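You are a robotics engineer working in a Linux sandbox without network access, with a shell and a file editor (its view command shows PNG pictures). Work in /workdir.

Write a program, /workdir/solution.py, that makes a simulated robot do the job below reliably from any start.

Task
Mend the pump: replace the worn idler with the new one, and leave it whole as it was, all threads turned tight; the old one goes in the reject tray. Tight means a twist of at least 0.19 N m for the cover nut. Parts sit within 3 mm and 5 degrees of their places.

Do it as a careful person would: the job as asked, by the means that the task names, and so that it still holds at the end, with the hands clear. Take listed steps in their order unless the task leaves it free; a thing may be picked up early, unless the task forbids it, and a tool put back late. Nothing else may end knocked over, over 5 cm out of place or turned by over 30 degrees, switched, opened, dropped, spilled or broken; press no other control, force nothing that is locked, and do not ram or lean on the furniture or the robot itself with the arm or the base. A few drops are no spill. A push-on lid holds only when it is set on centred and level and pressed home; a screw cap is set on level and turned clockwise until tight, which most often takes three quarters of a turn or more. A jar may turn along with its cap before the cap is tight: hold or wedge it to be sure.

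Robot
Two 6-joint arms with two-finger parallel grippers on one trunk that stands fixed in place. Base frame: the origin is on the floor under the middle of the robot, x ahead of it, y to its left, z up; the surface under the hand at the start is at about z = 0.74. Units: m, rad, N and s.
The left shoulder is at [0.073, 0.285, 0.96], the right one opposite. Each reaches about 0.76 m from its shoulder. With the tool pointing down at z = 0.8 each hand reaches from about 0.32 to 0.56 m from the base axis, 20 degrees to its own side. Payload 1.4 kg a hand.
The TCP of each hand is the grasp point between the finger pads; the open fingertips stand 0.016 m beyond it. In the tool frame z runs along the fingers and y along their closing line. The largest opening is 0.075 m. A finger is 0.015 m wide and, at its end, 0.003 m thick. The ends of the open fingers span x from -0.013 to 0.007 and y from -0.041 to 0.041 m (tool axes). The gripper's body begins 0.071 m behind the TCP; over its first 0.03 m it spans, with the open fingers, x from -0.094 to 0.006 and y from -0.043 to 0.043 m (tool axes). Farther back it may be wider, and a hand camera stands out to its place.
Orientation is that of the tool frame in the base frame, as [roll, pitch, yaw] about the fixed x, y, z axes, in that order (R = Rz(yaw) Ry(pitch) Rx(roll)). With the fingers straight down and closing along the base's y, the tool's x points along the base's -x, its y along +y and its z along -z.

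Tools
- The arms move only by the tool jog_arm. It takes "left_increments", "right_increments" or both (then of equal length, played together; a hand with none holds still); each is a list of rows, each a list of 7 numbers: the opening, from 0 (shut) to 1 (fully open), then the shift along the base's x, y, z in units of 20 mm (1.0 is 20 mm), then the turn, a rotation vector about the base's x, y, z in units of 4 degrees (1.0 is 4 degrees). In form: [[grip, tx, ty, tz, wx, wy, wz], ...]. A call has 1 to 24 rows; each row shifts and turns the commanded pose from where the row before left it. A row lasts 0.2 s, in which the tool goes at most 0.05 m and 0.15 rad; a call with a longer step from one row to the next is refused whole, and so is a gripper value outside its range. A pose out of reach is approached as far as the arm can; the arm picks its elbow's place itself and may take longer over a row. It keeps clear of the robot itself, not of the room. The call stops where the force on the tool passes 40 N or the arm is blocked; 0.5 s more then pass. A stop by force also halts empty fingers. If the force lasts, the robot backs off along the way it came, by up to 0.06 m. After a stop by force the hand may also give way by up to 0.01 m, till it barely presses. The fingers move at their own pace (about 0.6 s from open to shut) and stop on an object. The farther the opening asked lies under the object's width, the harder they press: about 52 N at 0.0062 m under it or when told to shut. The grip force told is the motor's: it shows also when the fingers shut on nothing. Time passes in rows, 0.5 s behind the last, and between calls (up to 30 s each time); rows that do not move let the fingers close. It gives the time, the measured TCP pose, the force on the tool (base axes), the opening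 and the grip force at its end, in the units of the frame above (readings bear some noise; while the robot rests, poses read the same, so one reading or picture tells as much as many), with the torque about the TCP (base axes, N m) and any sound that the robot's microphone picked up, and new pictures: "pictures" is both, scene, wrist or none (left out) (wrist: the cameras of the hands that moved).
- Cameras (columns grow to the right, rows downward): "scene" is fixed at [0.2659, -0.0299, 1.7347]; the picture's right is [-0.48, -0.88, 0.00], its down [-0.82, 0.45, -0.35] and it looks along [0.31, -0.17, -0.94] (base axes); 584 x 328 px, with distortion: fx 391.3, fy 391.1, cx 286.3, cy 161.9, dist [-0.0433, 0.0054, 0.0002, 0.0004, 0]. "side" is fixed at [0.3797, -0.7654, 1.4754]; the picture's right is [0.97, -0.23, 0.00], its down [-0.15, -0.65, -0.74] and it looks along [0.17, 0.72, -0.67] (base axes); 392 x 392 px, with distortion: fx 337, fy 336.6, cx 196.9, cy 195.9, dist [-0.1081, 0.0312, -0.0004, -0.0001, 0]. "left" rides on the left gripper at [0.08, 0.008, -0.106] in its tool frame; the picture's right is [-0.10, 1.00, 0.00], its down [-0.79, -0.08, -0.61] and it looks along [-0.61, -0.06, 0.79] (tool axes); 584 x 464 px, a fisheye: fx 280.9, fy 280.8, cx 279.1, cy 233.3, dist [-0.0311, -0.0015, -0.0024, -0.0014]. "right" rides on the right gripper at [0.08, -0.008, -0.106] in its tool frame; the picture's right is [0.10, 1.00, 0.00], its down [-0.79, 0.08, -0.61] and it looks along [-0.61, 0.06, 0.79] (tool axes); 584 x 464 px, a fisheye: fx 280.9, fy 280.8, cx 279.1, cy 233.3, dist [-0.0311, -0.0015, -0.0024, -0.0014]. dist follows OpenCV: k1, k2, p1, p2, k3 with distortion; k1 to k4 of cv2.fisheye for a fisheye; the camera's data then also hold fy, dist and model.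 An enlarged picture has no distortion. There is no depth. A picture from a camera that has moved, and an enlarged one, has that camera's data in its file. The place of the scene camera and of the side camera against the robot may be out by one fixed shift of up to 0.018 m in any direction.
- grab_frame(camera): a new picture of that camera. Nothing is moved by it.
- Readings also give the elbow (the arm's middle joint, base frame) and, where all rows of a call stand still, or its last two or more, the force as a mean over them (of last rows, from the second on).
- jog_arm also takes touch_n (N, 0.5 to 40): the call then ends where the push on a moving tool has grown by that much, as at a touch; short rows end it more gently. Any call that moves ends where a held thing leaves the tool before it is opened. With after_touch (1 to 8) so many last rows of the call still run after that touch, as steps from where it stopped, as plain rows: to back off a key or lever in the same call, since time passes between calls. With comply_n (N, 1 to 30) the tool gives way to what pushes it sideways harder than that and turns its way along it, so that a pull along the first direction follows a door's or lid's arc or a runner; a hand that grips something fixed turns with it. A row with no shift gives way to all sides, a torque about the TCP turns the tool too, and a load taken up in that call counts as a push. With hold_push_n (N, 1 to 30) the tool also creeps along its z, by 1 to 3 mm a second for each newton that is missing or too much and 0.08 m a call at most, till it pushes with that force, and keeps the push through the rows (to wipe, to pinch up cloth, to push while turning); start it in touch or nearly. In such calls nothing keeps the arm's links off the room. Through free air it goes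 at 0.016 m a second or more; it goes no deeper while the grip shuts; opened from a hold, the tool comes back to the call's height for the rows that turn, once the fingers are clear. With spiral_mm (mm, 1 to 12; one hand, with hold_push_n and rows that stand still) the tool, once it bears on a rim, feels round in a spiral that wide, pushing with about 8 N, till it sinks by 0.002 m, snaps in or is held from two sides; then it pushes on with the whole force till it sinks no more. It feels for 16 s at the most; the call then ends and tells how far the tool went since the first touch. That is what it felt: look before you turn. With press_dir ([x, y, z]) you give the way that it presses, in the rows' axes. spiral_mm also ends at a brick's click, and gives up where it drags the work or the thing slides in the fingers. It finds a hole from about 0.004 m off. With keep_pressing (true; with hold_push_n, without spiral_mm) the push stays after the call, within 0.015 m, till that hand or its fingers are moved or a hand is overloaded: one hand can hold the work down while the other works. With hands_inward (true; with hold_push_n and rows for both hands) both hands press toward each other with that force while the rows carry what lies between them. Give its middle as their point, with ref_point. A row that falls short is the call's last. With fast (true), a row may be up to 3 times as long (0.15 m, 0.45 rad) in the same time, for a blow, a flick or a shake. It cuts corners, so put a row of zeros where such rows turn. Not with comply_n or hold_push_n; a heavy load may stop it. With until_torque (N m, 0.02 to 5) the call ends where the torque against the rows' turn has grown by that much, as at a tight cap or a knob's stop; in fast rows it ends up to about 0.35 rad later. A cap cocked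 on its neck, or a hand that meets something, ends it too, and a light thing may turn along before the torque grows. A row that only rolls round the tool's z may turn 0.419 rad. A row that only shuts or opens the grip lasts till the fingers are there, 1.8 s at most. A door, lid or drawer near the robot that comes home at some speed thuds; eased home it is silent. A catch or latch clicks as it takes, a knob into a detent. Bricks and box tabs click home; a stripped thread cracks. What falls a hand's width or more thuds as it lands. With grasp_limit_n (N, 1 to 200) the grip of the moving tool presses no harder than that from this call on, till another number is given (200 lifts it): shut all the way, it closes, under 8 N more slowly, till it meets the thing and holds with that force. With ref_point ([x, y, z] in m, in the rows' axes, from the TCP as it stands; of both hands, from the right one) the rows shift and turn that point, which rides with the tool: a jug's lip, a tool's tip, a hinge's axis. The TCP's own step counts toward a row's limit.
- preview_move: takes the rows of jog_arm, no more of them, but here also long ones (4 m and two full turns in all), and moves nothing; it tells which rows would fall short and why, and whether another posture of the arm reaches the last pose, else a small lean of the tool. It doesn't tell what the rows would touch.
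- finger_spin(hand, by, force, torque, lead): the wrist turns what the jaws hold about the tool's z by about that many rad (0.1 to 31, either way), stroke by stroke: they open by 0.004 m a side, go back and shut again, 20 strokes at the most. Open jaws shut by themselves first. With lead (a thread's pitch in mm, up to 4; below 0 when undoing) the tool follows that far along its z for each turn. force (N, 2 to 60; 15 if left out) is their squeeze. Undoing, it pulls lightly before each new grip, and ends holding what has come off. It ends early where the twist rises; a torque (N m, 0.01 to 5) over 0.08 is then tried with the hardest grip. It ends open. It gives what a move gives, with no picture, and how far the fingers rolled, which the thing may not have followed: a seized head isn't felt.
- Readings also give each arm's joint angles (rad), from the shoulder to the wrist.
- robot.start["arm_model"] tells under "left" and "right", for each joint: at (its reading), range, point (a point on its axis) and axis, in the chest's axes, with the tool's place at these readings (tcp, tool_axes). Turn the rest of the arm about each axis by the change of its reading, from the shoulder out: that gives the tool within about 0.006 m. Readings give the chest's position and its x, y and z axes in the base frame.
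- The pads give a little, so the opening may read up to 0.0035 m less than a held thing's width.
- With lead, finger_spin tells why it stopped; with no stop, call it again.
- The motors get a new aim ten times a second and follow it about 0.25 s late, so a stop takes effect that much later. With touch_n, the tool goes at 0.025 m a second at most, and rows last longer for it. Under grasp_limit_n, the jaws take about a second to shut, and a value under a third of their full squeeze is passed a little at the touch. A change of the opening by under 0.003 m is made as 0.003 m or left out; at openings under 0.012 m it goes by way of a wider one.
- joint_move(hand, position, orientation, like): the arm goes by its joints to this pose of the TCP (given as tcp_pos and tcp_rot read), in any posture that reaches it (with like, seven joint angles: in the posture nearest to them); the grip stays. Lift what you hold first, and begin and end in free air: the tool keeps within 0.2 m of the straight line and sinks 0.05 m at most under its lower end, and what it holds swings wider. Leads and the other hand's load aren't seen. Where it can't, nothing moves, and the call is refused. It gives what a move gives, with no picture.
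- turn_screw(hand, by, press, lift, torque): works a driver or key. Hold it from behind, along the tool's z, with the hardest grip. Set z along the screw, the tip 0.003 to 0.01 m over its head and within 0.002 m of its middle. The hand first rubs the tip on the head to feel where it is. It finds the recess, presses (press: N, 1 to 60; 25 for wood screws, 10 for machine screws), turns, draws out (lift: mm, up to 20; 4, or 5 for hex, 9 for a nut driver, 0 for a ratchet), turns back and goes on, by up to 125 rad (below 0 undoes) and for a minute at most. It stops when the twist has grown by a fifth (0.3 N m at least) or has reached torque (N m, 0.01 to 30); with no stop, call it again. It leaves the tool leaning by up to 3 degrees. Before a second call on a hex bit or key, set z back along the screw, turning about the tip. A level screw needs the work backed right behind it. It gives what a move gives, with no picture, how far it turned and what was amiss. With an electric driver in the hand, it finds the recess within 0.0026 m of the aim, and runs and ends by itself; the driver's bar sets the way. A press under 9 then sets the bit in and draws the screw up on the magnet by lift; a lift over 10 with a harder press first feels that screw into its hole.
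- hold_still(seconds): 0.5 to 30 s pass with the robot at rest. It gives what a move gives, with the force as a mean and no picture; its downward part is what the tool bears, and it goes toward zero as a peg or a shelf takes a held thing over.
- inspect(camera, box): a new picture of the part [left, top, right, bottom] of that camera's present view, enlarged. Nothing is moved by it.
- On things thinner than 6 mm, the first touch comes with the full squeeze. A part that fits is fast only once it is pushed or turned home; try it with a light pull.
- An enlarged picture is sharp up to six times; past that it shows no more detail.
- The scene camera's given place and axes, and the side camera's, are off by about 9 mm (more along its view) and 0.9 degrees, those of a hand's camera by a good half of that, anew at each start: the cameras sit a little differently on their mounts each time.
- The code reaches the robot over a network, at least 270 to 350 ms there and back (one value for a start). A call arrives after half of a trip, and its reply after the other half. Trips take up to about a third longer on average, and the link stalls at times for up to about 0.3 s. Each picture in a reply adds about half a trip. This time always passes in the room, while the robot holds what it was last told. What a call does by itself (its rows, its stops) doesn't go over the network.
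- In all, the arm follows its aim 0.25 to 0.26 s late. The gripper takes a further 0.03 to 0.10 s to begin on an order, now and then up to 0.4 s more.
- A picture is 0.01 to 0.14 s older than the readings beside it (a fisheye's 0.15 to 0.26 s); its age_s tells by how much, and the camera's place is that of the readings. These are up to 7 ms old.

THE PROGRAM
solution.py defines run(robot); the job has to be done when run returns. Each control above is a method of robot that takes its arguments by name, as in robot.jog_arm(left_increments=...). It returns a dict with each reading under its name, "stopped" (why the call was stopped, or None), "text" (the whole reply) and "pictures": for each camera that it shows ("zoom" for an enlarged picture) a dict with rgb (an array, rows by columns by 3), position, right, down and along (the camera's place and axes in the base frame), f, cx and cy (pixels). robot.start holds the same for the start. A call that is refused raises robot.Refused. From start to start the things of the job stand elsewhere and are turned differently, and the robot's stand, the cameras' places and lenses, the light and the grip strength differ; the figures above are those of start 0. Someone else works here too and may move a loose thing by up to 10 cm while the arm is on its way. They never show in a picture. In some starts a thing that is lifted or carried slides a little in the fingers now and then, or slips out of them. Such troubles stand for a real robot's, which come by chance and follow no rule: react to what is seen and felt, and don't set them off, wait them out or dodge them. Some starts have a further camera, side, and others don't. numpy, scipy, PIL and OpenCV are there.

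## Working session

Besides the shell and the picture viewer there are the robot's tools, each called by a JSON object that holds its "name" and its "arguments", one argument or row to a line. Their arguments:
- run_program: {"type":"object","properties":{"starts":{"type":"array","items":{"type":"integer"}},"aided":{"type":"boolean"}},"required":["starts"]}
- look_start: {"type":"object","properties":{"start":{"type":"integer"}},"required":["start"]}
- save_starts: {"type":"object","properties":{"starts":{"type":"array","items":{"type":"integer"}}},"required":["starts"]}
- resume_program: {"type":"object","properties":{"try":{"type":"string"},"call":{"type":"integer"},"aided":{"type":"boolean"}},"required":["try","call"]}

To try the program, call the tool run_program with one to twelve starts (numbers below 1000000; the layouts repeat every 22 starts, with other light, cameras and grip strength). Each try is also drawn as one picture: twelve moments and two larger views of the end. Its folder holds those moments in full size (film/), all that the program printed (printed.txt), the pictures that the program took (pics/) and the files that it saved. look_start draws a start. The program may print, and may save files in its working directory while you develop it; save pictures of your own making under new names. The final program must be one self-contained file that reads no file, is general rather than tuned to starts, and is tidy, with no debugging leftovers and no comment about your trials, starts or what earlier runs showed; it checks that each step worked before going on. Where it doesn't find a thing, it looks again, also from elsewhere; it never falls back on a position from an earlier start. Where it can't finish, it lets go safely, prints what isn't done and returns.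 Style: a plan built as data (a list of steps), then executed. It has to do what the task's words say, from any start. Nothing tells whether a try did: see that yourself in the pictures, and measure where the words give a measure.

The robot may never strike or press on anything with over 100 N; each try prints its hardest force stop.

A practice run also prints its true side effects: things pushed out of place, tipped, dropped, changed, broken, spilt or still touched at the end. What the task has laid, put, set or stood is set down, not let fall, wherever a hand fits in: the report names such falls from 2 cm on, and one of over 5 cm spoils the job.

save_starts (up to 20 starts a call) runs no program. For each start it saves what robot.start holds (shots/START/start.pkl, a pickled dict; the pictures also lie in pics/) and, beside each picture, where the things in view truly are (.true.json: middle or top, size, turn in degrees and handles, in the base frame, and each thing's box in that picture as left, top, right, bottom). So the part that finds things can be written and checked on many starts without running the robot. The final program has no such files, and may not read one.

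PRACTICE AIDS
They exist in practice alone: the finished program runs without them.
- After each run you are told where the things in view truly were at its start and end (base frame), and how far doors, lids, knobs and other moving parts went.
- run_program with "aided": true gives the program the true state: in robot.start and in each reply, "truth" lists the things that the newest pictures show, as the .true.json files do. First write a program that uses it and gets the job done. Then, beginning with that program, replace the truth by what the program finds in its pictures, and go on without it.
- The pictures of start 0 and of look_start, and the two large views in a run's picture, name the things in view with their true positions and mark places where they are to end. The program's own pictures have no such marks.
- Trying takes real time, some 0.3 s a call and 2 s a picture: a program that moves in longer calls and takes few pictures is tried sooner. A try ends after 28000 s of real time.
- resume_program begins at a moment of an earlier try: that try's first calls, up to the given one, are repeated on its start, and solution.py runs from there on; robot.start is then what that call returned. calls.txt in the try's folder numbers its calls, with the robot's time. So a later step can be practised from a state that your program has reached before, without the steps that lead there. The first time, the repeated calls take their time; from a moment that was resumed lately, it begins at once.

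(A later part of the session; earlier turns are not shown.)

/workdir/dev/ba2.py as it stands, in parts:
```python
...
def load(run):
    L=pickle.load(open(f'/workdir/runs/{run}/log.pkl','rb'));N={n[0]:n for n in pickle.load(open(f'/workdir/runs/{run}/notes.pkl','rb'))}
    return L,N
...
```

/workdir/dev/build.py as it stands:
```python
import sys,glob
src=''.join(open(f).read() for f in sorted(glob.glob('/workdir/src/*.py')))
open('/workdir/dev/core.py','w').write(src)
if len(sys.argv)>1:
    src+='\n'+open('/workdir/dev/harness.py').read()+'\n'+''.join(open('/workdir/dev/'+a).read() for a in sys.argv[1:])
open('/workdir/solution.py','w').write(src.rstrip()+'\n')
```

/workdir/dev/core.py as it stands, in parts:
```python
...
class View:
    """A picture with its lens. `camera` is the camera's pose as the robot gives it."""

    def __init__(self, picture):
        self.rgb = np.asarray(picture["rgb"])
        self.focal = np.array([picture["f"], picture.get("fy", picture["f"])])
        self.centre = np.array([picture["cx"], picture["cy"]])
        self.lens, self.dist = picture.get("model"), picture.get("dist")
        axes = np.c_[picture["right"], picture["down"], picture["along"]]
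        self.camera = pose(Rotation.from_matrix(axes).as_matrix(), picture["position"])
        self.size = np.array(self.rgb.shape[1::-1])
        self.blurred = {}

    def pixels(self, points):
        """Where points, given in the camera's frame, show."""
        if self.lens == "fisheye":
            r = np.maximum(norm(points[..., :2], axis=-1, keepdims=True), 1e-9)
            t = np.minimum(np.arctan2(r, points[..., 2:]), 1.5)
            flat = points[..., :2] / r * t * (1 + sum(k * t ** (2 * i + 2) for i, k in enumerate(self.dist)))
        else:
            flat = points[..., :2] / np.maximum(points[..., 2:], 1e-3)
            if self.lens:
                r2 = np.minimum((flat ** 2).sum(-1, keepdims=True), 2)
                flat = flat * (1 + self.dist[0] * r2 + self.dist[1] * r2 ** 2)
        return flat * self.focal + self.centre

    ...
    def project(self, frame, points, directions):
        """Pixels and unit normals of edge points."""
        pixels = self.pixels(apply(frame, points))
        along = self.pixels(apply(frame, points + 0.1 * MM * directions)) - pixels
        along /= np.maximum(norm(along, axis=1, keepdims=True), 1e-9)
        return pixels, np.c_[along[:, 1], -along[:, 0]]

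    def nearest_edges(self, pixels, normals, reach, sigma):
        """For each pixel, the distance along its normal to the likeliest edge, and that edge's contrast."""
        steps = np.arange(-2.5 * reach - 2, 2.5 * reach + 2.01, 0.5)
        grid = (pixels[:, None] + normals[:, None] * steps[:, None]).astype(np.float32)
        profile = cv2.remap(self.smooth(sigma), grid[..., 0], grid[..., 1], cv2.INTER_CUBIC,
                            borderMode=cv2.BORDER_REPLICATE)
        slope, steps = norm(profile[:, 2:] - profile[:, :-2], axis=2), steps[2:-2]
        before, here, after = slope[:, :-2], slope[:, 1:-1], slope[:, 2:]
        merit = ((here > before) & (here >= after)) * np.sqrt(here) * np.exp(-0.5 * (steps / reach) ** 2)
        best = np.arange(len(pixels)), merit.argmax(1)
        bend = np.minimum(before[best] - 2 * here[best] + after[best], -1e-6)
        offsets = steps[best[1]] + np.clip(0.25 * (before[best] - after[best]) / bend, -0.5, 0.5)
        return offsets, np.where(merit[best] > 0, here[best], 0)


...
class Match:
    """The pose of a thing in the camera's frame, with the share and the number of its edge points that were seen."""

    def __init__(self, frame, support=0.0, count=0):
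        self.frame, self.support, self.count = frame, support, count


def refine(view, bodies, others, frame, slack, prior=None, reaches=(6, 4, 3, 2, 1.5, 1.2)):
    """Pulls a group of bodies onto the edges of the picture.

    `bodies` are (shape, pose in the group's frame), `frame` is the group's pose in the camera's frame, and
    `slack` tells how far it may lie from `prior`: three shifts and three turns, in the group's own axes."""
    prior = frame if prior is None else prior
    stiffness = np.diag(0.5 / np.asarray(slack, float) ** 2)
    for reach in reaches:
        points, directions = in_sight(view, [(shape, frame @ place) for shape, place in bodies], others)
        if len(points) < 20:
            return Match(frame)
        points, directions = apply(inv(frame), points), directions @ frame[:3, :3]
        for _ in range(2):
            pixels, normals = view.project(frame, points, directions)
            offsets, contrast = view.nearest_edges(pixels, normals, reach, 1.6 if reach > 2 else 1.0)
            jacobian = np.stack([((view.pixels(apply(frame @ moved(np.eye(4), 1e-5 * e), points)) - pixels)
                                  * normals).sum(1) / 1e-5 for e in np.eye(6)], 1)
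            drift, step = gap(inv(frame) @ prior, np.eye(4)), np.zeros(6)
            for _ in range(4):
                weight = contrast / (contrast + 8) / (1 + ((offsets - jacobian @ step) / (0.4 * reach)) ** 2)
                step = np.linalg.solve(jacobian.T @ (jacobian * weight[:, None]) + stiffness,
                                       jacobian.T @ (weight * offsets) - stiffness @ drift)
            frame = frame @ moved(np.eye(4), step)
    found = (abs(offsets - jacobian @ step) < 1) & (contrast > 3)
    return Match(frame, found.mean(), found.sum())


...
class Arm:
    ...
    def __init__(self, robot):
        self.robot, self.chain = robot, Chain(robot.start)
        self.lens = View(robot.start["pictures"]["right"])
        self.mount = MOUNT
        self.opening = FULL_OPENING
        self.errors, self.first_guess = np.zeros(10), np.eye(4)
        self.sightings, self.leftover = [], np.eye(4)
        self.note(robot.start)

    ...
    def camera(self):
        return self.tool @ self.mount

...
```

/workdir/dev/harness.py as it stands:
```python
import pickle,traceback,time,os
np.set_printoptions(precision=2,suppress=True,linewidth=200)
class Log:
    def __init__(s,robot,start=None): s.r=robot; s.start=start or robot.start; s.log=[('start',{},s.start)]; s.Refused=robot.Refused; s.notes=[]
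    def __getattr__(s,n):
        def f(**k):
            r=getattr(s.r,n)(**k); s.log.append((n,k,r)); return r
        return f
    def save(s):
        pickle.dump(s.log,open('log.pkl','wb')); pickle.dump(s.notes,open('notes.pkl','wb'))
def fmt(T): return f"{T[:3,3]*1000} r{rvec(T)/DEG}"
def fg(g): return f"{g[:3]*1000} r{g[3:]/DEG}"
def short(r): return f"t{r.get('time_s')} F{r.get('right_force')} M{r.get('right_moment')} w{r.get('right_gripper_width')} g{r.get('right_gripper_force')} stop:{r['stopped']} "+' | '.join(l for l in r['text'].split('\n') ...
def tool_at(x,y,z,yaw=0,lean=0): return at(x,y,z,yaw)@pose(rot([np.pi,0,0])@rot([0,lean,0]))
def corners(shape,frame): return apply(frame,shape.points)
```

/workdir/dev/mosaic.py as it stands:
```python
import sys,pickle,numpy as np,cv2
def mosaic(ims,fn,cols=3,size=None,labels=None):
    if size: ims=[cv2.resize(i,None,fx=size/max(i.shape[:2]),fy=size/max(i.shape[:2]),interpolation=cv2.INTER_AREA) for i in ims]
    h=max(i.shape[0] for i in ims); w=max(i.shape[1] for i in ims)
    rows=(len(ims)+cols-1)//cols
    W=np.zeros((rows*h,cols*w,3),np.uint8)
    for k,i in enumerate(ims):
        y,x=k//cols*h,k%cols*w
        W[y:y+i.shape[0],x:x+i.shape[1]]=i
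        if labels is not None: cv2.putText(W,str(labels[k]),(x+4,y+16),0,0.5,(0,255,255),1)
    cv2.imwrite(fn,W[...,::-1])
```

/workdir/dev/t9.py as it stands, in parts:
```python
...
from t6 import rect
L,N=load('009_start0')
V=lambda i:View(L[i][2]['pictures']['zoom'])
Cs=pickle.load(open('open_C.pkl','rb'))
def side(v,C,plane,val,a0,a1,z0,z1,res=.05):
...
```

View /workdir/dev/m1.png

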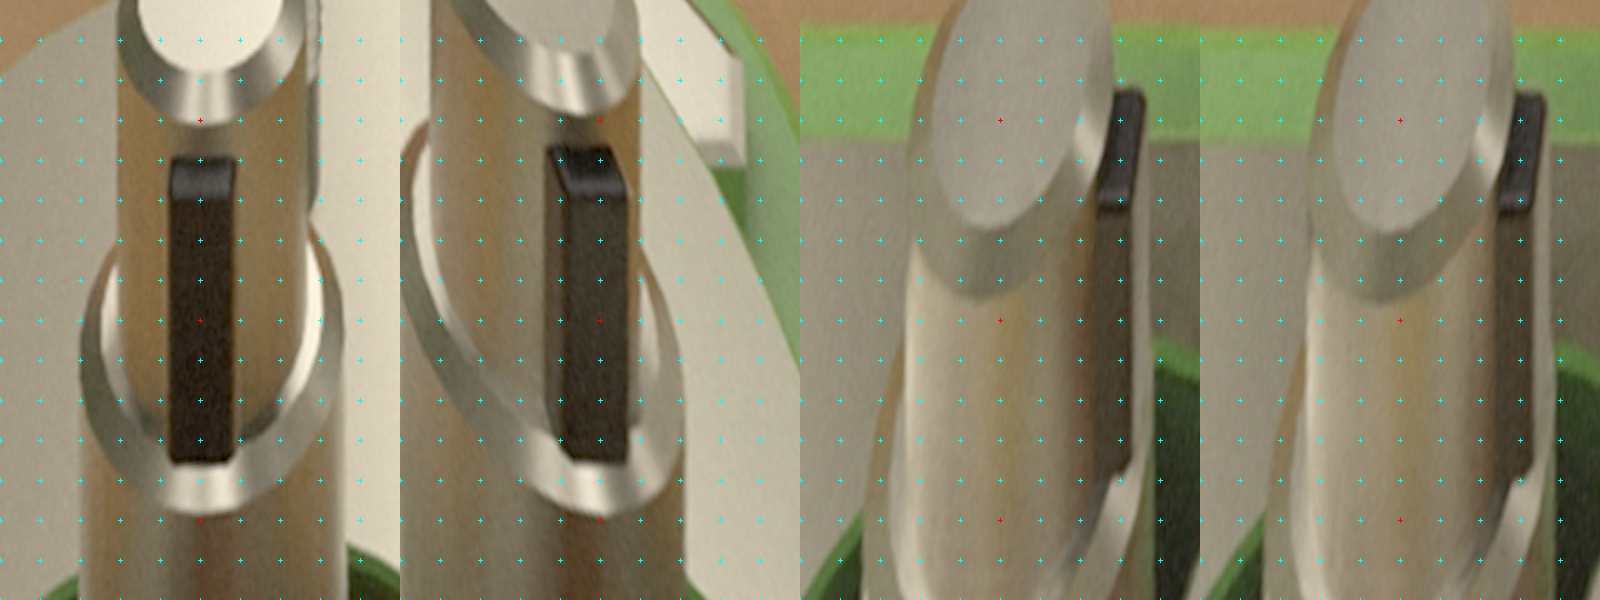

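```bash
cd /workdir && mkdir -p old && cp -r src old/src_v1 && cp dev/core.py old/core_v1.py && cat > src/a_geometry.py <<'E'
"""Mends the pump: takes it apart, swaps the worn idler for the new one and builds it up again.

The right arm does the work. All poses are kept in the pump's frame: its origin lies on the bench under the pump's
middle, x runs from the driving gear to the idler and z up. The hand's camera finds each thing by its edges.
"""
import cv2
import numpy as np
from scipy.spatial.transform import Rotation

MM = 1e-3
DEG = np.pi / 180
TURN = 2 * np.pi
HERE = np.eye(4)
inv = np.linalg.inv
norm = np.linalg.norm


class Trouble(Exception):
    """A step did not work out."""


# ---------------------------------------------------------------- geometry

def rot(vector):
    return cv2.Rodrigues(np.array(vector, float))[0]


def rvec(matrix):
    return Rotation.from_matrix(matrix[:3, :3]).as_rotvec()


def pose(rotation=np.eye(3), place=(0, 0, 0)):
    out = np.eye(4)
    out[:3, :3], out[:3, 3] = rotation, place
    return out


def at(x=0.0, y=0.0, z=0.0, yaw=0.0):
    """An upright pose, given in millimetres and radians."""
    return pose(rot([0, 0, yaw]), np.array([x, y, z]) * MM)


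def apply(frame, points):
    return points @ frame[:3, :3].T + frame[:3, 3]


def gap(here, there):
    """The shift and the turn that lead from one pose to another, in their common axes."""
    return np.concatenate([there[:3, 3] - here[:3, 3], rvec(there[:3, :3] @ here[:3, :3].T)])


def moved(frame, step):
    return pose(rot(step[3:]) @ frame[:3, :3], frame[:3, 3] + step[:3])


def raised(frame, height):
    return pose(frame[:3, :3], frame[:3, 3] + [0, 0, height])


def yaw_of(frame):
    return np.arctan2(frame[1, 0] - frame[0, 1] * np.sign(frame[2, 2]),
                      frame[0, 0] + frame[1, 1] * np.sign(frame[2, 2]))


def tilt_of(frame):
    return np.arccos(np.clip(frame[2, 2], -1, 1))


def wrap(angle, period=TURN):
    return (angle + period / 2) % period - period / 2


E
cat > src/b_shapes.py <<'E'
# ---------------------------------------------------------------- shapes (millimetres)

def line(corners, z=None, step=2.0, closed=False):
    """Points and directions along a polyline, at the height z if its corners are plane."""
    corners = np.array(corners, float)
    if z is not None:
        corners = np.c_[corners, np.full(len(corners), z)]
    out = []
    for a, b in zip(corners if closed else corners[:-1], np.roll(corners, -1, 0)):
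        n = max(1, round(norm(b - a) / step))
        share = (np.arange(n)[:, None] + 1) / (n + 1)
        out.append(np.c_[a + share * (b - a), np.tile((b - a) / norm(b - a), (n, 1))])
    return np.vstack(out)


def ring(x, radius, z, step=1.5):
    n = round(TURN * radius / step)
    c, s = np.cos(np.arange(n) * TURN / n), np.sin(np.arange(n) * TURN / n)
    return np.c_[x + radius * c, radius * s, np.full(n, z), -s, c, np.zeros(n)]


def oval(half_x, half_y, radius, z, step=2.5):
    """The outline of a rectangle with round corners."""
    a, b = half_x - radius, half_y - radius
    arcs = ring(0, radius, z, step)
    arcs[:, :2] += np.where(arcs[:, :2] < 0, -1, 1) * [a, b]
    sides = [line([(-a, s * half_y), (a, s * half_y)], z, step) for s in (1, -1) if a > 1]
    sides += [line([(s * half_x, -b), (s * half_x, b)], z, step) for s in (1, -1) if b > 1]
    return np.vstack([arcs] + sides)


def hexagon(x, y, radius, z):
    angles = (30 + 60 * np.arange(6)) * DEG
    return line(np.c_[x + radius * np.cos(angles), y + radius * np.sin(angles)], z, closed=True)


def teeth(z):
    flank = np.array([(13.9, 1.72), (15.5, 2.04), (17.3, 2.05), (19.2, 1.15), (20.8, 0.2)])
    tooth = np.vstack([flank * [1, -1], flank[::-1]])
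    return line(np.vstack([tooth @ rot([0, 0, k * TOOTH])[:2, :2].T for k in range(12)]), z, closed=True)


def between(edges, low, high):
    """The part of some edges that lies between two values of x."""
    return edges[(edges[:, 0] > low * MM / MM) & (edges[:, 0] < high)]


def post(x, radius, low, high):
    return x, 0, radius, radius, radius, low, high


class Shape:
    """A rigid thing as its visible edges, the blocks that it fills, and the round posts that show an outline.

    A block is (x, y, half length, half width, corner radius, bottom, top). The shape looks the same after a turn
    by `period`, which is zero for a round one; `marks` are the edges that show a turn where few of them do."""

    def __init__(self, edges, blocks, posts=(), period=TURN, marks=()):
        edges = np.vstack([*edges, *marks])
        self.points, self.directions = edges[:, :3] * MM, edges[:, 3:]
        self.blocks = np.array([*blocks, *posts], float) * MM
        self.posts = np.array(posts, float).reshape(-1, 7) * MM
        self.period = period
        self.marks = Shape(marks, [*blocks, *posts], period=period) if marks else None
        b = self.blocks
        self.low = np.r_[(b[:, :2] - b[:, 2:4]).min(0), b[:, 5].min()]
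        self.high = np.r_[(b[:, :2] + b[:, 2:4]).max(0), b[:, 6].max()]

    def outline(self, eye):
        """Edge points and their directions as seen from a point in the shape's frame."""
        points, directions = [self.points], [self.directions]
        for x, y, radius, _, _, low, high in self.posts:
            heights = np.arange(low + MM, high - 0.5 * MM, 1.5 * MM)
            away = eye[:2] - [x, y]
            if norm(away) > max(2 * radius, 0.25 * abs(eye[2] - high)):
                for side in (1, -1):
                    a = np.arctan2(away[1], away[0]) + side * np.arccos(radius / norm(away))
                    points.append(np.c_[np.tile([x + radius * np.cos(a), y + radius * np.sin(a)],
                                                (len(heights), 1)), heights])
                    directions.append(np.tile([0.0, 0.0, 1.0], (len(heights), 1)))
        return np.vstack(points), np.vstack(directions)

    def holds(self, points, margin):
        """Which points lie inside the shape, widened by a margin."""
        inside = np.zeros(len(points), bool)
        near = np.flatnonzero(((points > self.low - margin) & (points < self.high + margin)).all(1))
        p = points[near]
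        for x, y, half_x, half_y, radius, low, high in self.blocks if len(near) else ():
            dx = np.maximum(abs(p[:, 0] - x) - half_x + radius, 0)
            dy = np.maximum(abs(p[:, 1] - y) - half_y + radius, 0)
            inside[near] |= (np.hypot(dx, dy) < radius + margin) & (p[:, 2] > low) & (p[:, 2] < high)
        return inside

    def hull(self):
        """Points round the shape's bottom and top."""
        rims = [oval(*block[2:5] / MM, z / MM, 6)[:, :3] * MM + [*block[:2], 0]
                for block in self.blocks for z in block[5:]]
        return np.vstack(rims)


class Hand(Shape):
    """The gripper at a given opening, in the tool frame."""

    OUTLINE = np.array([(5, 17.5, -35), (4.85, 7.63, -10.9), (5, 2.8, 16), (5, 0.07, 16), (-7.44, 0, 16),
                        (-33.6, 0.82, -15)])

    def __init__(self, opening):
        self.half = opening / 2 / MM
        edges = [line((self.OUTLINE + [0, self.half, 0]) * [1, side, 1], step=1.2) for side in (1, -1)]
        super().__init__(edges, [(-44, 0, 50, 90, 1, -100, 16)])

    @staticmethod
    def finger(z):
        """A finger's back edge and its thickness at a height."""
        return -7.5 + 0.85 * (z - 16), np.interp(z, [-71, -35, -10.9, 16], [34, 17.5, 7.6, 2.8])

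    def holds(self, points, margin):
        """Which points the hand hides."""
        x, y, z = points.T / MM
        y, (back, thickness), blur = abs(y) - self.half, self.finger(z), 0.8
        finger = ((z < 16 + blur) & (z > -71) & (x < 5 + blur) & (x > back - blur)
                  & (y > -blur) & (y < thickness + blur))
        return finger | ((z < -60) & (z > -100) & (x < 8) & (x > -95) & (y < 50))

    def hull(self):
        """Points on the fingers, under the gripper's body and round the camera."""
        points = []
        for z in np.arange(16, -71, -4.5):
            back, thickness = self.finger(z)
            points += [(x, side * (self.half + y), z) for x in np.linspace(back, 5, int(2.5 - back / 6))
                       for y in (0, thickness) for side in (1, -1)]
        points += [(x, y, -67) for x in range(-96, 10, 7) for y in range(-45, 46, 9)]
        points += [(80 + x, y - 8, z) for x in range(-24, 25, 8) for y in range(-24, 25, 8) for z in (-90, -130)]
        return np.array(points, float) * MM


TOOTH = TURN / 12
STUD_X, AXLE_X = 58, 18
FLOOR_Z, DECK_Z, COVER_TOP_Z, STUD_TOP_Z, PULLEY_Z, SHAFT_TOP_Z = 24, 42, 56, 63, 82, 99.4

BASE = Shape(
    [oval(85.1, 50.1, 10.5, 9.7), oval(83.1, 48.1, 8.5, 12), oval(71.5, 28.6, 28.6, 42.1),
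     line([(-62.1, -46.65), (-15.9, -46.65), (-15.9, -35.35), (-62.1, -35.35)], 12, closed=True),
     between(ring(AXLE_X, 21.76, 42.1), 1, 50), between(ring(-AXLE_X, 21.76, 42.1), -50, -1),
     ring(STUD_X, 3, STUD_TOP_Z, 1), ring(-STUD_X, 3, STUD_TOP_Z, 1),
     ring(-AXLE_X, 7, 81.1), ring(-AXLE_X, 3.8, SHAFT_TOP_Z, 1)]
    + [hexagon(a * 72, b * 38, 5.55, 16.6) for a in (1, -1) for b in (1, -1)],
    [(0, 0, 85, 50, 10, 0, 9.7), (0, 0, 72, 29, 29, 0, 41.8), (0, 0, 6.5, 51, 1, 20, 35), (0, 0, 10, 37, 1, 16, 38)],
    [post(-AXLE_X, 7, DECK_Z, 81), post(-AXLE_X, 5, 81, 98.5), post(STUD_X, 3.85, 50, 62), post(-STUD_X, 3.85, 50, 62)])
DRIVE = Shape([teeth(17.9), line([(6.5, -1.6, 59), (6.5, -1.6, 72)], step=0.5),
               line([(6.5, 1.6, 59), (6.5, 1.6, 72)], step=0.5)], [post(0, 14, 0, 17.5)])
COVER = Shape(
    [oval(72.1, 29.1, 29.1, 13)] + [ring(x, 5.27, 14.1) for x in (STUD_X, -STUD_X)]
    + [ring(x, radius, 21.1) for x in (AXLE_X, -AXLE_X) for radius in (11.39, 7.8)],
    [(0, 0, 72, 29, 29, 0, 12.8)], [post(x, 12, 14, 20.5) for x in (AXLE_X, -AXLE_X)], period=TURN / 2)
NUT = Shape([ring(0, 12.2, 21, 1), ring(0, 4.97, 21, 0.8), ring(0, 13, 10, 1.5)],
            [post(0, 12.8, 10, 20.5), post(0, 7.5, 0, 10)], period=0)
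PULLEY = Shape(
    [ring(0, 25.6, 15.1), ring(0, 26, 13.7), ring(0, 26, 3.1), ring(0, 10.87, 16),
     between(ring(0, 5.64, 16, 1), -6, 4.6)],
    [post(0, 25.5, 13.5, 15), post(0, 25.5, 0, 3), post(0, 18, 0, 15.5)],
    marks=[line([(5.2, -2.6), (7.45, -2.6), (7.45, 2.6), (5.2, 2.6)], 16, 0.4)])
IDLER = Shape([teeth(17.9), ring(0, 6, 40.2, 1)], [post(0, 20.5, 0, 17.5)], [post(0, 6.95, 18, 39)], period=TOOTH)
TRAY = Shape([oval(65, 50, 12, 28), oval(62, 47, 9, 28)],
             [(0, 0, 65, 50, 12, 0, 4)] + [(s * 63.5, 0, 2, 48, 1, 0, 27) for s in (1, -1)]
             + [(0, s * 48.5, 63, 2, 1, 0, 27) for s in (1, -1)], period=TURN / 2)


E
sed -i 's/low \* MM \/ MM/low/' src/b_shapes.py
cat > src/c_vision.py <<'E'
# ---------------------------------------------------------------- seeing

RAY_STEPS = np.r_[0.7, 1.3, 2, 3, np.arange(4.5, 100, 2), np.arange(100, 330, 4)] * MM


class View:
    """A picture with its lens. `camera` is the camera's pose as the robot gives it."""

    def __init__(self, picture):
        self.rgb = np.asarray(picture["rgb"])
        self.focal = np.array([picture["f"], picture.get("fy", picture["f"])])
        self.centre = np.array([picture["cx"], picture["cy"]])
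        self.fisheye = picture["dist"] if picture.get("model") == "fisheye" else None
        axes = np.c_[picture["right"], picture["down"], picture["along"]]
        self.camera = pose(Rotation.from_matrix(axes).as_matrix(), picture["position"])
        self.size = np.array(self.rgb.shape[1::-1])
        self.blurred = {}

    def pixels(self, points):
        """Where points, given in the camera's frame, show."""
        if self.fisheye is None:
            return points[..., :2] / np.maximum(points[..., 2:], 1e-3) * self.focal + self.centre
        r = np.maximum(norm(points[..., :2], axis=-1, keepdims=True), 1e-9)
        t = np.minimum(np.arctan2(r, points[..., 2:]), 1.5)
        bent = t * (1 + sum(k * t ** (2 * i + 2) for i, k in enumerate(self.fisheye)))
        return points[..., :2] / r * bent * self.focal + self.centre

    def smooth(self, sigma):
        if sigma not in self.blurred:
            self.blurred[sigma] = cv2.GaussianBlur(16 * np.sqrt(self.rgb.astype(np.float32) + 10), (0, 0), sigma)
        return self.blurred[sigma]

    def sample(self, pixels, sigma):
        pixels = pixels.astype(np.float32)
        return cv2.remap(self.smooth(sigma), pixels[..., 0], pixels[..., 1], cv2.INTER_CUBIC,
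                         borderMode=cv2.BORDER_REPLICATE)

    def from_above(self, frame, reach, cell, height=0.0):
        """A level plane over the origin of `frame`, in cells of even size: rows run along y, columns along x."""
        steps = np.arange(-reach, reach + 1) * cell
        x, y = np.meshgrid(steps, steps)
        pixels = self.pixels(apply(frame, np.stack([x, y, np.full_like(x, height)], -1)))
        return self.sample(pixels, max(0.5, round(0.4 * cell * self.focal[0] / norm(frame[:3, 3]), 1)))

    def project(self, frame, points, directions):
        """Pixels and unit normals of edge points."""
        pixels = self.pixels(apply(frame, points))
        along = self.pixels(apply(frame, points + 0.1 * MM * directions)) - pixels
        along /= np.maximum(norm(along, axis=1, keepdims=True), 1e-9)
        return pixels, np.c_[along[:, 1], -along[:, 0]]

    def nearest_edges(self, pixels, normals, reach, sigma):
        """For each pixel, the distance along its normal to the likeliest edge, and that edge's contrast."""
        steps = np.arange(-2.5 * reach - 2, 2.5 * reach + 2.01, 0.5)
        profile = self.sample(pixels[:, None] + normals[:, None] * steps[:, None], sigma)
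        slope, steps = norm(profile[:, 2:] - profile[:, :-2], axis=2), steps[2:-2]
        before, here, after = slope[:, :-2], slope[:, 1:-1], slope[:, 2:]
        merit = ((here > before) & (here >= after)) * np.sqrt(here) * np.exp(-0.5 * (steps / reach) ** 2)
        best = np.arange(len(pixels)), merit.argmax(1)
        bend = np.minimum(before[best] - 2 * here[best] + after[best], -1e-6)
        offsets = steps[best[1]] + np.clip(0.25 * (before[best] - after[best]) / bend, -0.5, 0.5)
        return offsets, np.where(merit[best] > 0, here[best], 0)


class Match:
    """The pose of a thing in the camera's frame, with the share and the number of its edge points that were seen."""

    def __init__(self, frame, support=0.0, count=0):
        self.frame, self.support, self.count = frame, support, count


def placed(bodies, frame):
    """Bodies are pairs of a shape and its pose; this gives them in another frame."""
    return [(shape, frame @ place) for shape, place in bodies]


def edges_of(bodies, eye):
    """The edge points of bodies and their directions."""
    outlines = [(shape.outline(apply(inv(place), eye)), place) for shape, place in bodies]
    return (np.vstack([apply(place, points) for (points, _), place in outlines]),
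            np.vstack([directions @ place[:3, :3].T for (_, directions), place in outlines]))


def unhidden(points, eye, bodies):
    """Which points can be seen from `eye` past some bodies."""
    distance = norm(eye - points, axis=1)[:, None]
    share = np.minimum(RAY_STEPS, distance - 50 * MM) / distance
    rays = (points[:, None] + share[..., None] * (eye - points)[:, None]).reshape(-1, 3)
    hidden = np.zeros(len(rays), bool)
    for shape, place in bodies:
        hidden |= shape.holds(apply(inv(place), rays), -0.25 * MM)
    return ~hidden.reshape(len(points), len(RAY_STEPS)).any(1)


def in_sight(view, bodies, others, spare=0):
    """The edges of `bodies` that neither they nor `others` hide. All are in the camera's frame."""
    eye = np.zeros(3)
    points, directions = edges_of(bodies, eye)
    pixels = view.pixels(points)
    shown = ((pixels > 3 - spare) & (pixels < view.size - 4 + spare)).all(1)
    shown[shown] = unhidden(points[shown], eye, [body for body in bodies if type(body[0]) is Shape] + others)
    return points[shown], directions[shown]


def edge_field(image):
    """Per pixel, the direction of the edge there as a doubled angle, with a length that nears one on clear edges."""
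    gx, gy = (cv2.Sobel(image, -1, *order) / 8 for order in ((1, 0), (0, 1)))
    xx, yy, xy = (gx * gx).sum(2), (gy * gy).sum(2), (gx * gy).sum(2)
    return np.stack([xx - yy, 2 * xy], -1) / (np.sqrt(xx + yy)[..., None] + 2.5) ** 2


def stencil(cells, normals, size):
    """The edge field that points with these normals would leave in a picture of that size."""
    out = np.zeros((size[1], size[0], 2), np.float32)
    doubled = np.c_[normals[:, 0] ** 2 - normals[:, 1] ** 2, 2 * normals[:, 0] * normals[:, 1]]
    np.add.at(out, (cells[:, 1], cells[:, 0]), doubled)
    return out


def search(view, bodies, frame, reach, cell, yaws, keep=1):
    """The likeliest poses of a group of bodies that stands level within `reach` of the origin of `frame`.

    `frame` is in the camera's frame, and the poses are given in `frame`."""
    zenith = np.array([0, 0, 2.0])
    points, directions = edges_of(bodies, zenith)
    shown = unhidden(points, zenith, bodies)
    points, normals = points[shown], np.cross(directions[shown], [0, 0, 1])
    size, span = int(norm(points[:, :2], axis=1).max() / cell) + 2, int(reach / cell)
    levels = np.round(points[:, 2] / (3 * cell))
    fields = {level: edge_field(view.from_above(frame, size + span, cell, points[levels == level, 2].mean()))
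              for level in set(levels)}
    scores = []
    for yaw in yaws:
        turn = rot([0, 0, yaw]).T
        cells, turned = np.round((points @ turn)[:, :2] / cell).astype(int) + size, normals @ turn
        scores.append(sum(cv2.matchTemplate(field, stencil(cells[levels == level], turned[levels == level],
                                                           [2 * size + 1] * 2), cv2.TM_CCORR)
                          for level, field in fields.items()) / len(points))
    best, which, found = np.max(scores, 0), np.argmax(scores, 0), []
    for _ in range(keep):
        row, column = np.unravel_index(best.argmax(), best.shape)
        found.append(at((column - span) * cell / MM, (row - span) * cell / MM, 0, yaws[which[row, column]]))
        cv2.circle(best, (int(column), int(row)), size, -1, -1)
    return found


def sweep(view, bodies, others, frames, reach):
    """Slides each of the poses `frames` over the picture by up to `reach` pixels; returns the one that fits best."""
    cell = 2
    span = int(reach / cell) + 1
    field = np.pad(edge_field(view.smooth(2.0))[::cell, ::cell], [(2 * span + 2,) * 2] * 2 + [(0, 0)])
    results = [(-np.inf, frames[0])]
    for frame in frames:
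        points, directions = in_sight(view, placed(bodies, frame), others, reach)
        if len(points) >= 20:
            pixels, normals = view.project(HERE, points, directions)
            size = np.array(field.shape[1::-1]) - 2 * span
            score = cv2.matchTemplate(field, stencil(np.round(pixels / cell).astype(int) + span + 2, normals, size),
                                      cv2.TM_CCORR)
            shift = (np.array(np.unravel_index(score.argmax(), score.shape))[::-1] - span) * cell
            middle = points.mean(0)
            aim = middle + np.r_[shift / view.focal, 0] * middle[2]
            swing = pose(rot(np.cross(middle / norm(middle), aim / norm(aim))))
            results.append((score.max() / len(points), swing @ frame))
    return max(results, key=lambda result: result[0])[1]


def spin(view, shape, others, frame, yaws):
    """The one of these turns about its own z that lays a shape's edges best on those of the picture."""
    def contrast(yaw):
        points, directions = in_sight(view, [(shape, frame @ at(yaw=yaw))], others)
        if not len(points):
            return 0
        pixels, normals = view.project(HERE, points, directions)
        sides = view.sample(pixels[:, None] + normals[:, None] * np.array([[-1.5], [1.5]]), 1.0)
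        return np.sqrt(norm(sides[:, 1] - sides[:, 0], axis=1)).mean()

    return frame @ at(yaw=max(yaws, key=contrast))


def refine(view, bodies, others, frame, slack, prior=None, reaches=(5, 3, 2, 1.5, 1.2)):
    """Pulls a group of bodies onto the edges of the picture.

    `frame` is the group's pose in the camera's frame, and `slack` tells how far it may lie from `prior`: three
    shifts and three turns, in the group's own axes."""
    prior = frame if prior is None else prior
    stiffness = np.diag(0.5 / np.asarray(slack, float) ** 2)
    for stage, reach in enumerate(reaches):
        if stage % 2 == 0:
            points, directions = in_sight(view, placed(bodies, frame), others)
            points, directions = apply(inv(frame), points), directions @ frame[:3, :3]
        if len(points) < 20:
            return Match(frame)
        for _ in range(2):
            pixels, normals = view.project(frame, points, directions)
            offsets, contrast = view.nearest_edges(pixels, normals, reach, 1.6 if reach > 2 else 1.0)
            jacobian = np.stack([((view.pixels(apply(frame @ moved(HERE, 1e-5 * e), points)) - pixels)
                                  * normals).sum(1) / 1e-5 for e in np.eye(6)], 1)
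            drift, step = gap(inv(frame) @ prior, HERE), np.zeros(6)
            for _ in range(4):
                weight = contrast / (contrast + 8) / (1 + ((offsets - jacobian @ step) / (0.4 * reach)) ** 2)
                step = np.linalg.solve(jacobian.T @ (jacobian * weight[:, None]) + stiffness,
                                       jacobian.T @ (weight * offsets) - stiffness @ drift)
            frame = frame @ moved(HERE, step)
    found = (abs(offsets - jacobian @ step) < 1) & (contrast > 3)
    return Match(frame, found.mean(), found.sum())


def follow(view, bodies, others, guess, slack, reach):
    """Finds a group of bodies near a guessed pose, or up to `reach` pixels from it."""
    starts = guess, sweep(view, bodies, others, [guess], reach)
    return max((refine(view, bodies, others, start, slack, guess) for start in starts), key=lambda match: match.count)


E
python3 dev/build.py && cat > dev/t10.py <<'E'
from ba2 import *
import time
# pump fits on logged pictures, from disturbed guesses
L,N=load('009_start0');rng_=np.random.default_rng(0)
SH={'base':BASE,'cover':COVER,'n1':NUT,'n2':NUT,'pulley':PULLEY,'idler':IDLER}
Cs=dict(zip((270,275,280,285),pickle.load(open('open_C.pkl','rb'))))
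for i in (4,6,74,84,130,170,200,222,230,245,251,253,261,270,275,280,285):
    if i not in N: continue
    _,tag,on,C,mount,w,held=N[i];v=View(L[i][2]['pictures']['zoom']);C=Cs.get(i,C)
    if i==261: C=N[253][3]@at(0,0,-65)
    B=[(SH[k],p) for k,p in on.items() if k in SH and k!='idler'];O=[(Hand(w),inv(mount))]
    if 'idler' in on: O.append((IDLER,C@on['idler']))
    if held is not None and i>255: O.append((COVER,inv(mount)@held))
    t=time.time();R=[]
    for k in range(5):
        g=C@moved(HERE,rng_.normal(size=6)*np.repeat([2.5*MM,.4*DEG],3))
        m=follow(v,B,O,g,[5*MM]*3+[1*DEG]*3,30);R.append(np.r_[gap(inv(C)@inv(mount),inv(m.frame)@inv(mount))*np.repeat([1e3,57.3],3),m.support,m.count])
    R=np.array(R);print(i,tag,'mean',R.mean(0),'sd',R.std(0)[:6],round((time.time()-t)/5,2))
E
cd dev && python3 t10.py
```

```text
4  mean [  0.03   0.23   0.07  -0.08   0.01   0.01   0.84 785.8 ] sd [0.01 0.01 0.   0.   0.   0.  ] 0.38
6  mean [ -0.15  -0.01   0.11   0.01  -0.07   0.02   0.84 820.8 ] sd [0.01 0.   0.   0.   0.   0.  ] 0.37
74 stroke mean [ -0.04   0.01  -0.06  -0.01   0.     0.     0.89 516.8 ] sd [0.   0.   0.01 0.   0.   0.  ] 0.38
84 stroke mean [ -0.02   0.02  -0.12  -0.02   0.04   0.01   0.89 521.2 ] sd [0. 0. 0. 0. 0. 0.] 0.38
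130 stroke mean [ -0.3   -0.17  -0.33   0.13  -0.21   0.02   0.82 581.4 ] sd [0. 0. 0. 0. 0. 0.] 0.32
170 stroke mean [ -0.2   -0.16  -0.38   0.12  -0.14   0.01   0.82 621.6 ] sd [0.01 0.01 0.05 0.01 0.01 0.01] 0.32
200 stroke mean [ -0.29  -0.21  -0.27   0.13  -0.17   0.03   0.82 627.  ] sd [0.   0.01 0.01 0.   0.   0.  ] 0.35
222 nonuts mean [  0.06   0.22  -0.03  -0.09   0.02   0.01   0.9  747.  ] sd [0.01 0.01 0.   0.   0.   0.  ] 0.28
230 nonuts mean [ -0.26  -0.01   0.18  -0.01  -0.13  -0.01   0.89 700.4 ] sd [0.   0.01 0.01 0.   0.   0.  ] 0.27
245  mean [ -0.08  -0.05   0.01   0.03  -0.05   0.01   0.91 770.2 ] sd [0. 0. 0. 0. 0. 0.] 0.28
251  mean [ -0.04  -0.04   0.02   0.03  -0.04   0.03   0.87 675.2 ] sd [0. 0. 0. 0. 0. 0.] 0.27
253  mean [ -0.08   0.    -0.03  -0.    -0.09   0.01   0.9  600.  ] sd [0. 0. 0. 0. 0. 0.] 0.28
261 handcover mean [  0.35  -0.44  -0.88   0.19  -0.05   0.07   0.92 236.4 ] sd [0.3  0.84 2.02 0.58 0.15 0.03] 0.2
270 open mean [ -0.2    0.77  -0.37  -0.35  -0.09   0.09   0.87 767.6 ] sd [0.   0.01 0.   0.   0.   0.  ] 0.23
275 open mean [  0.12  -0.39   0.06   0.04   0.03   0.21   0.85 748.6 ] sd [0. 0. 0. 0. 0. 0.] 0.24
280 open mean [ -0.04  -0.47   0.21  -0.02   0.01  -0.17   0.92 806.4 ] sd [0.   0.   0.01 0.   0.   0.  ] 0.24
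285 open mean [  0.09   0.01  -0.22  -0.1    0.07  -0.2    0.92 820.  ] sd [0.   0.   0.01 0.   0.   0.  ] 0.21
```

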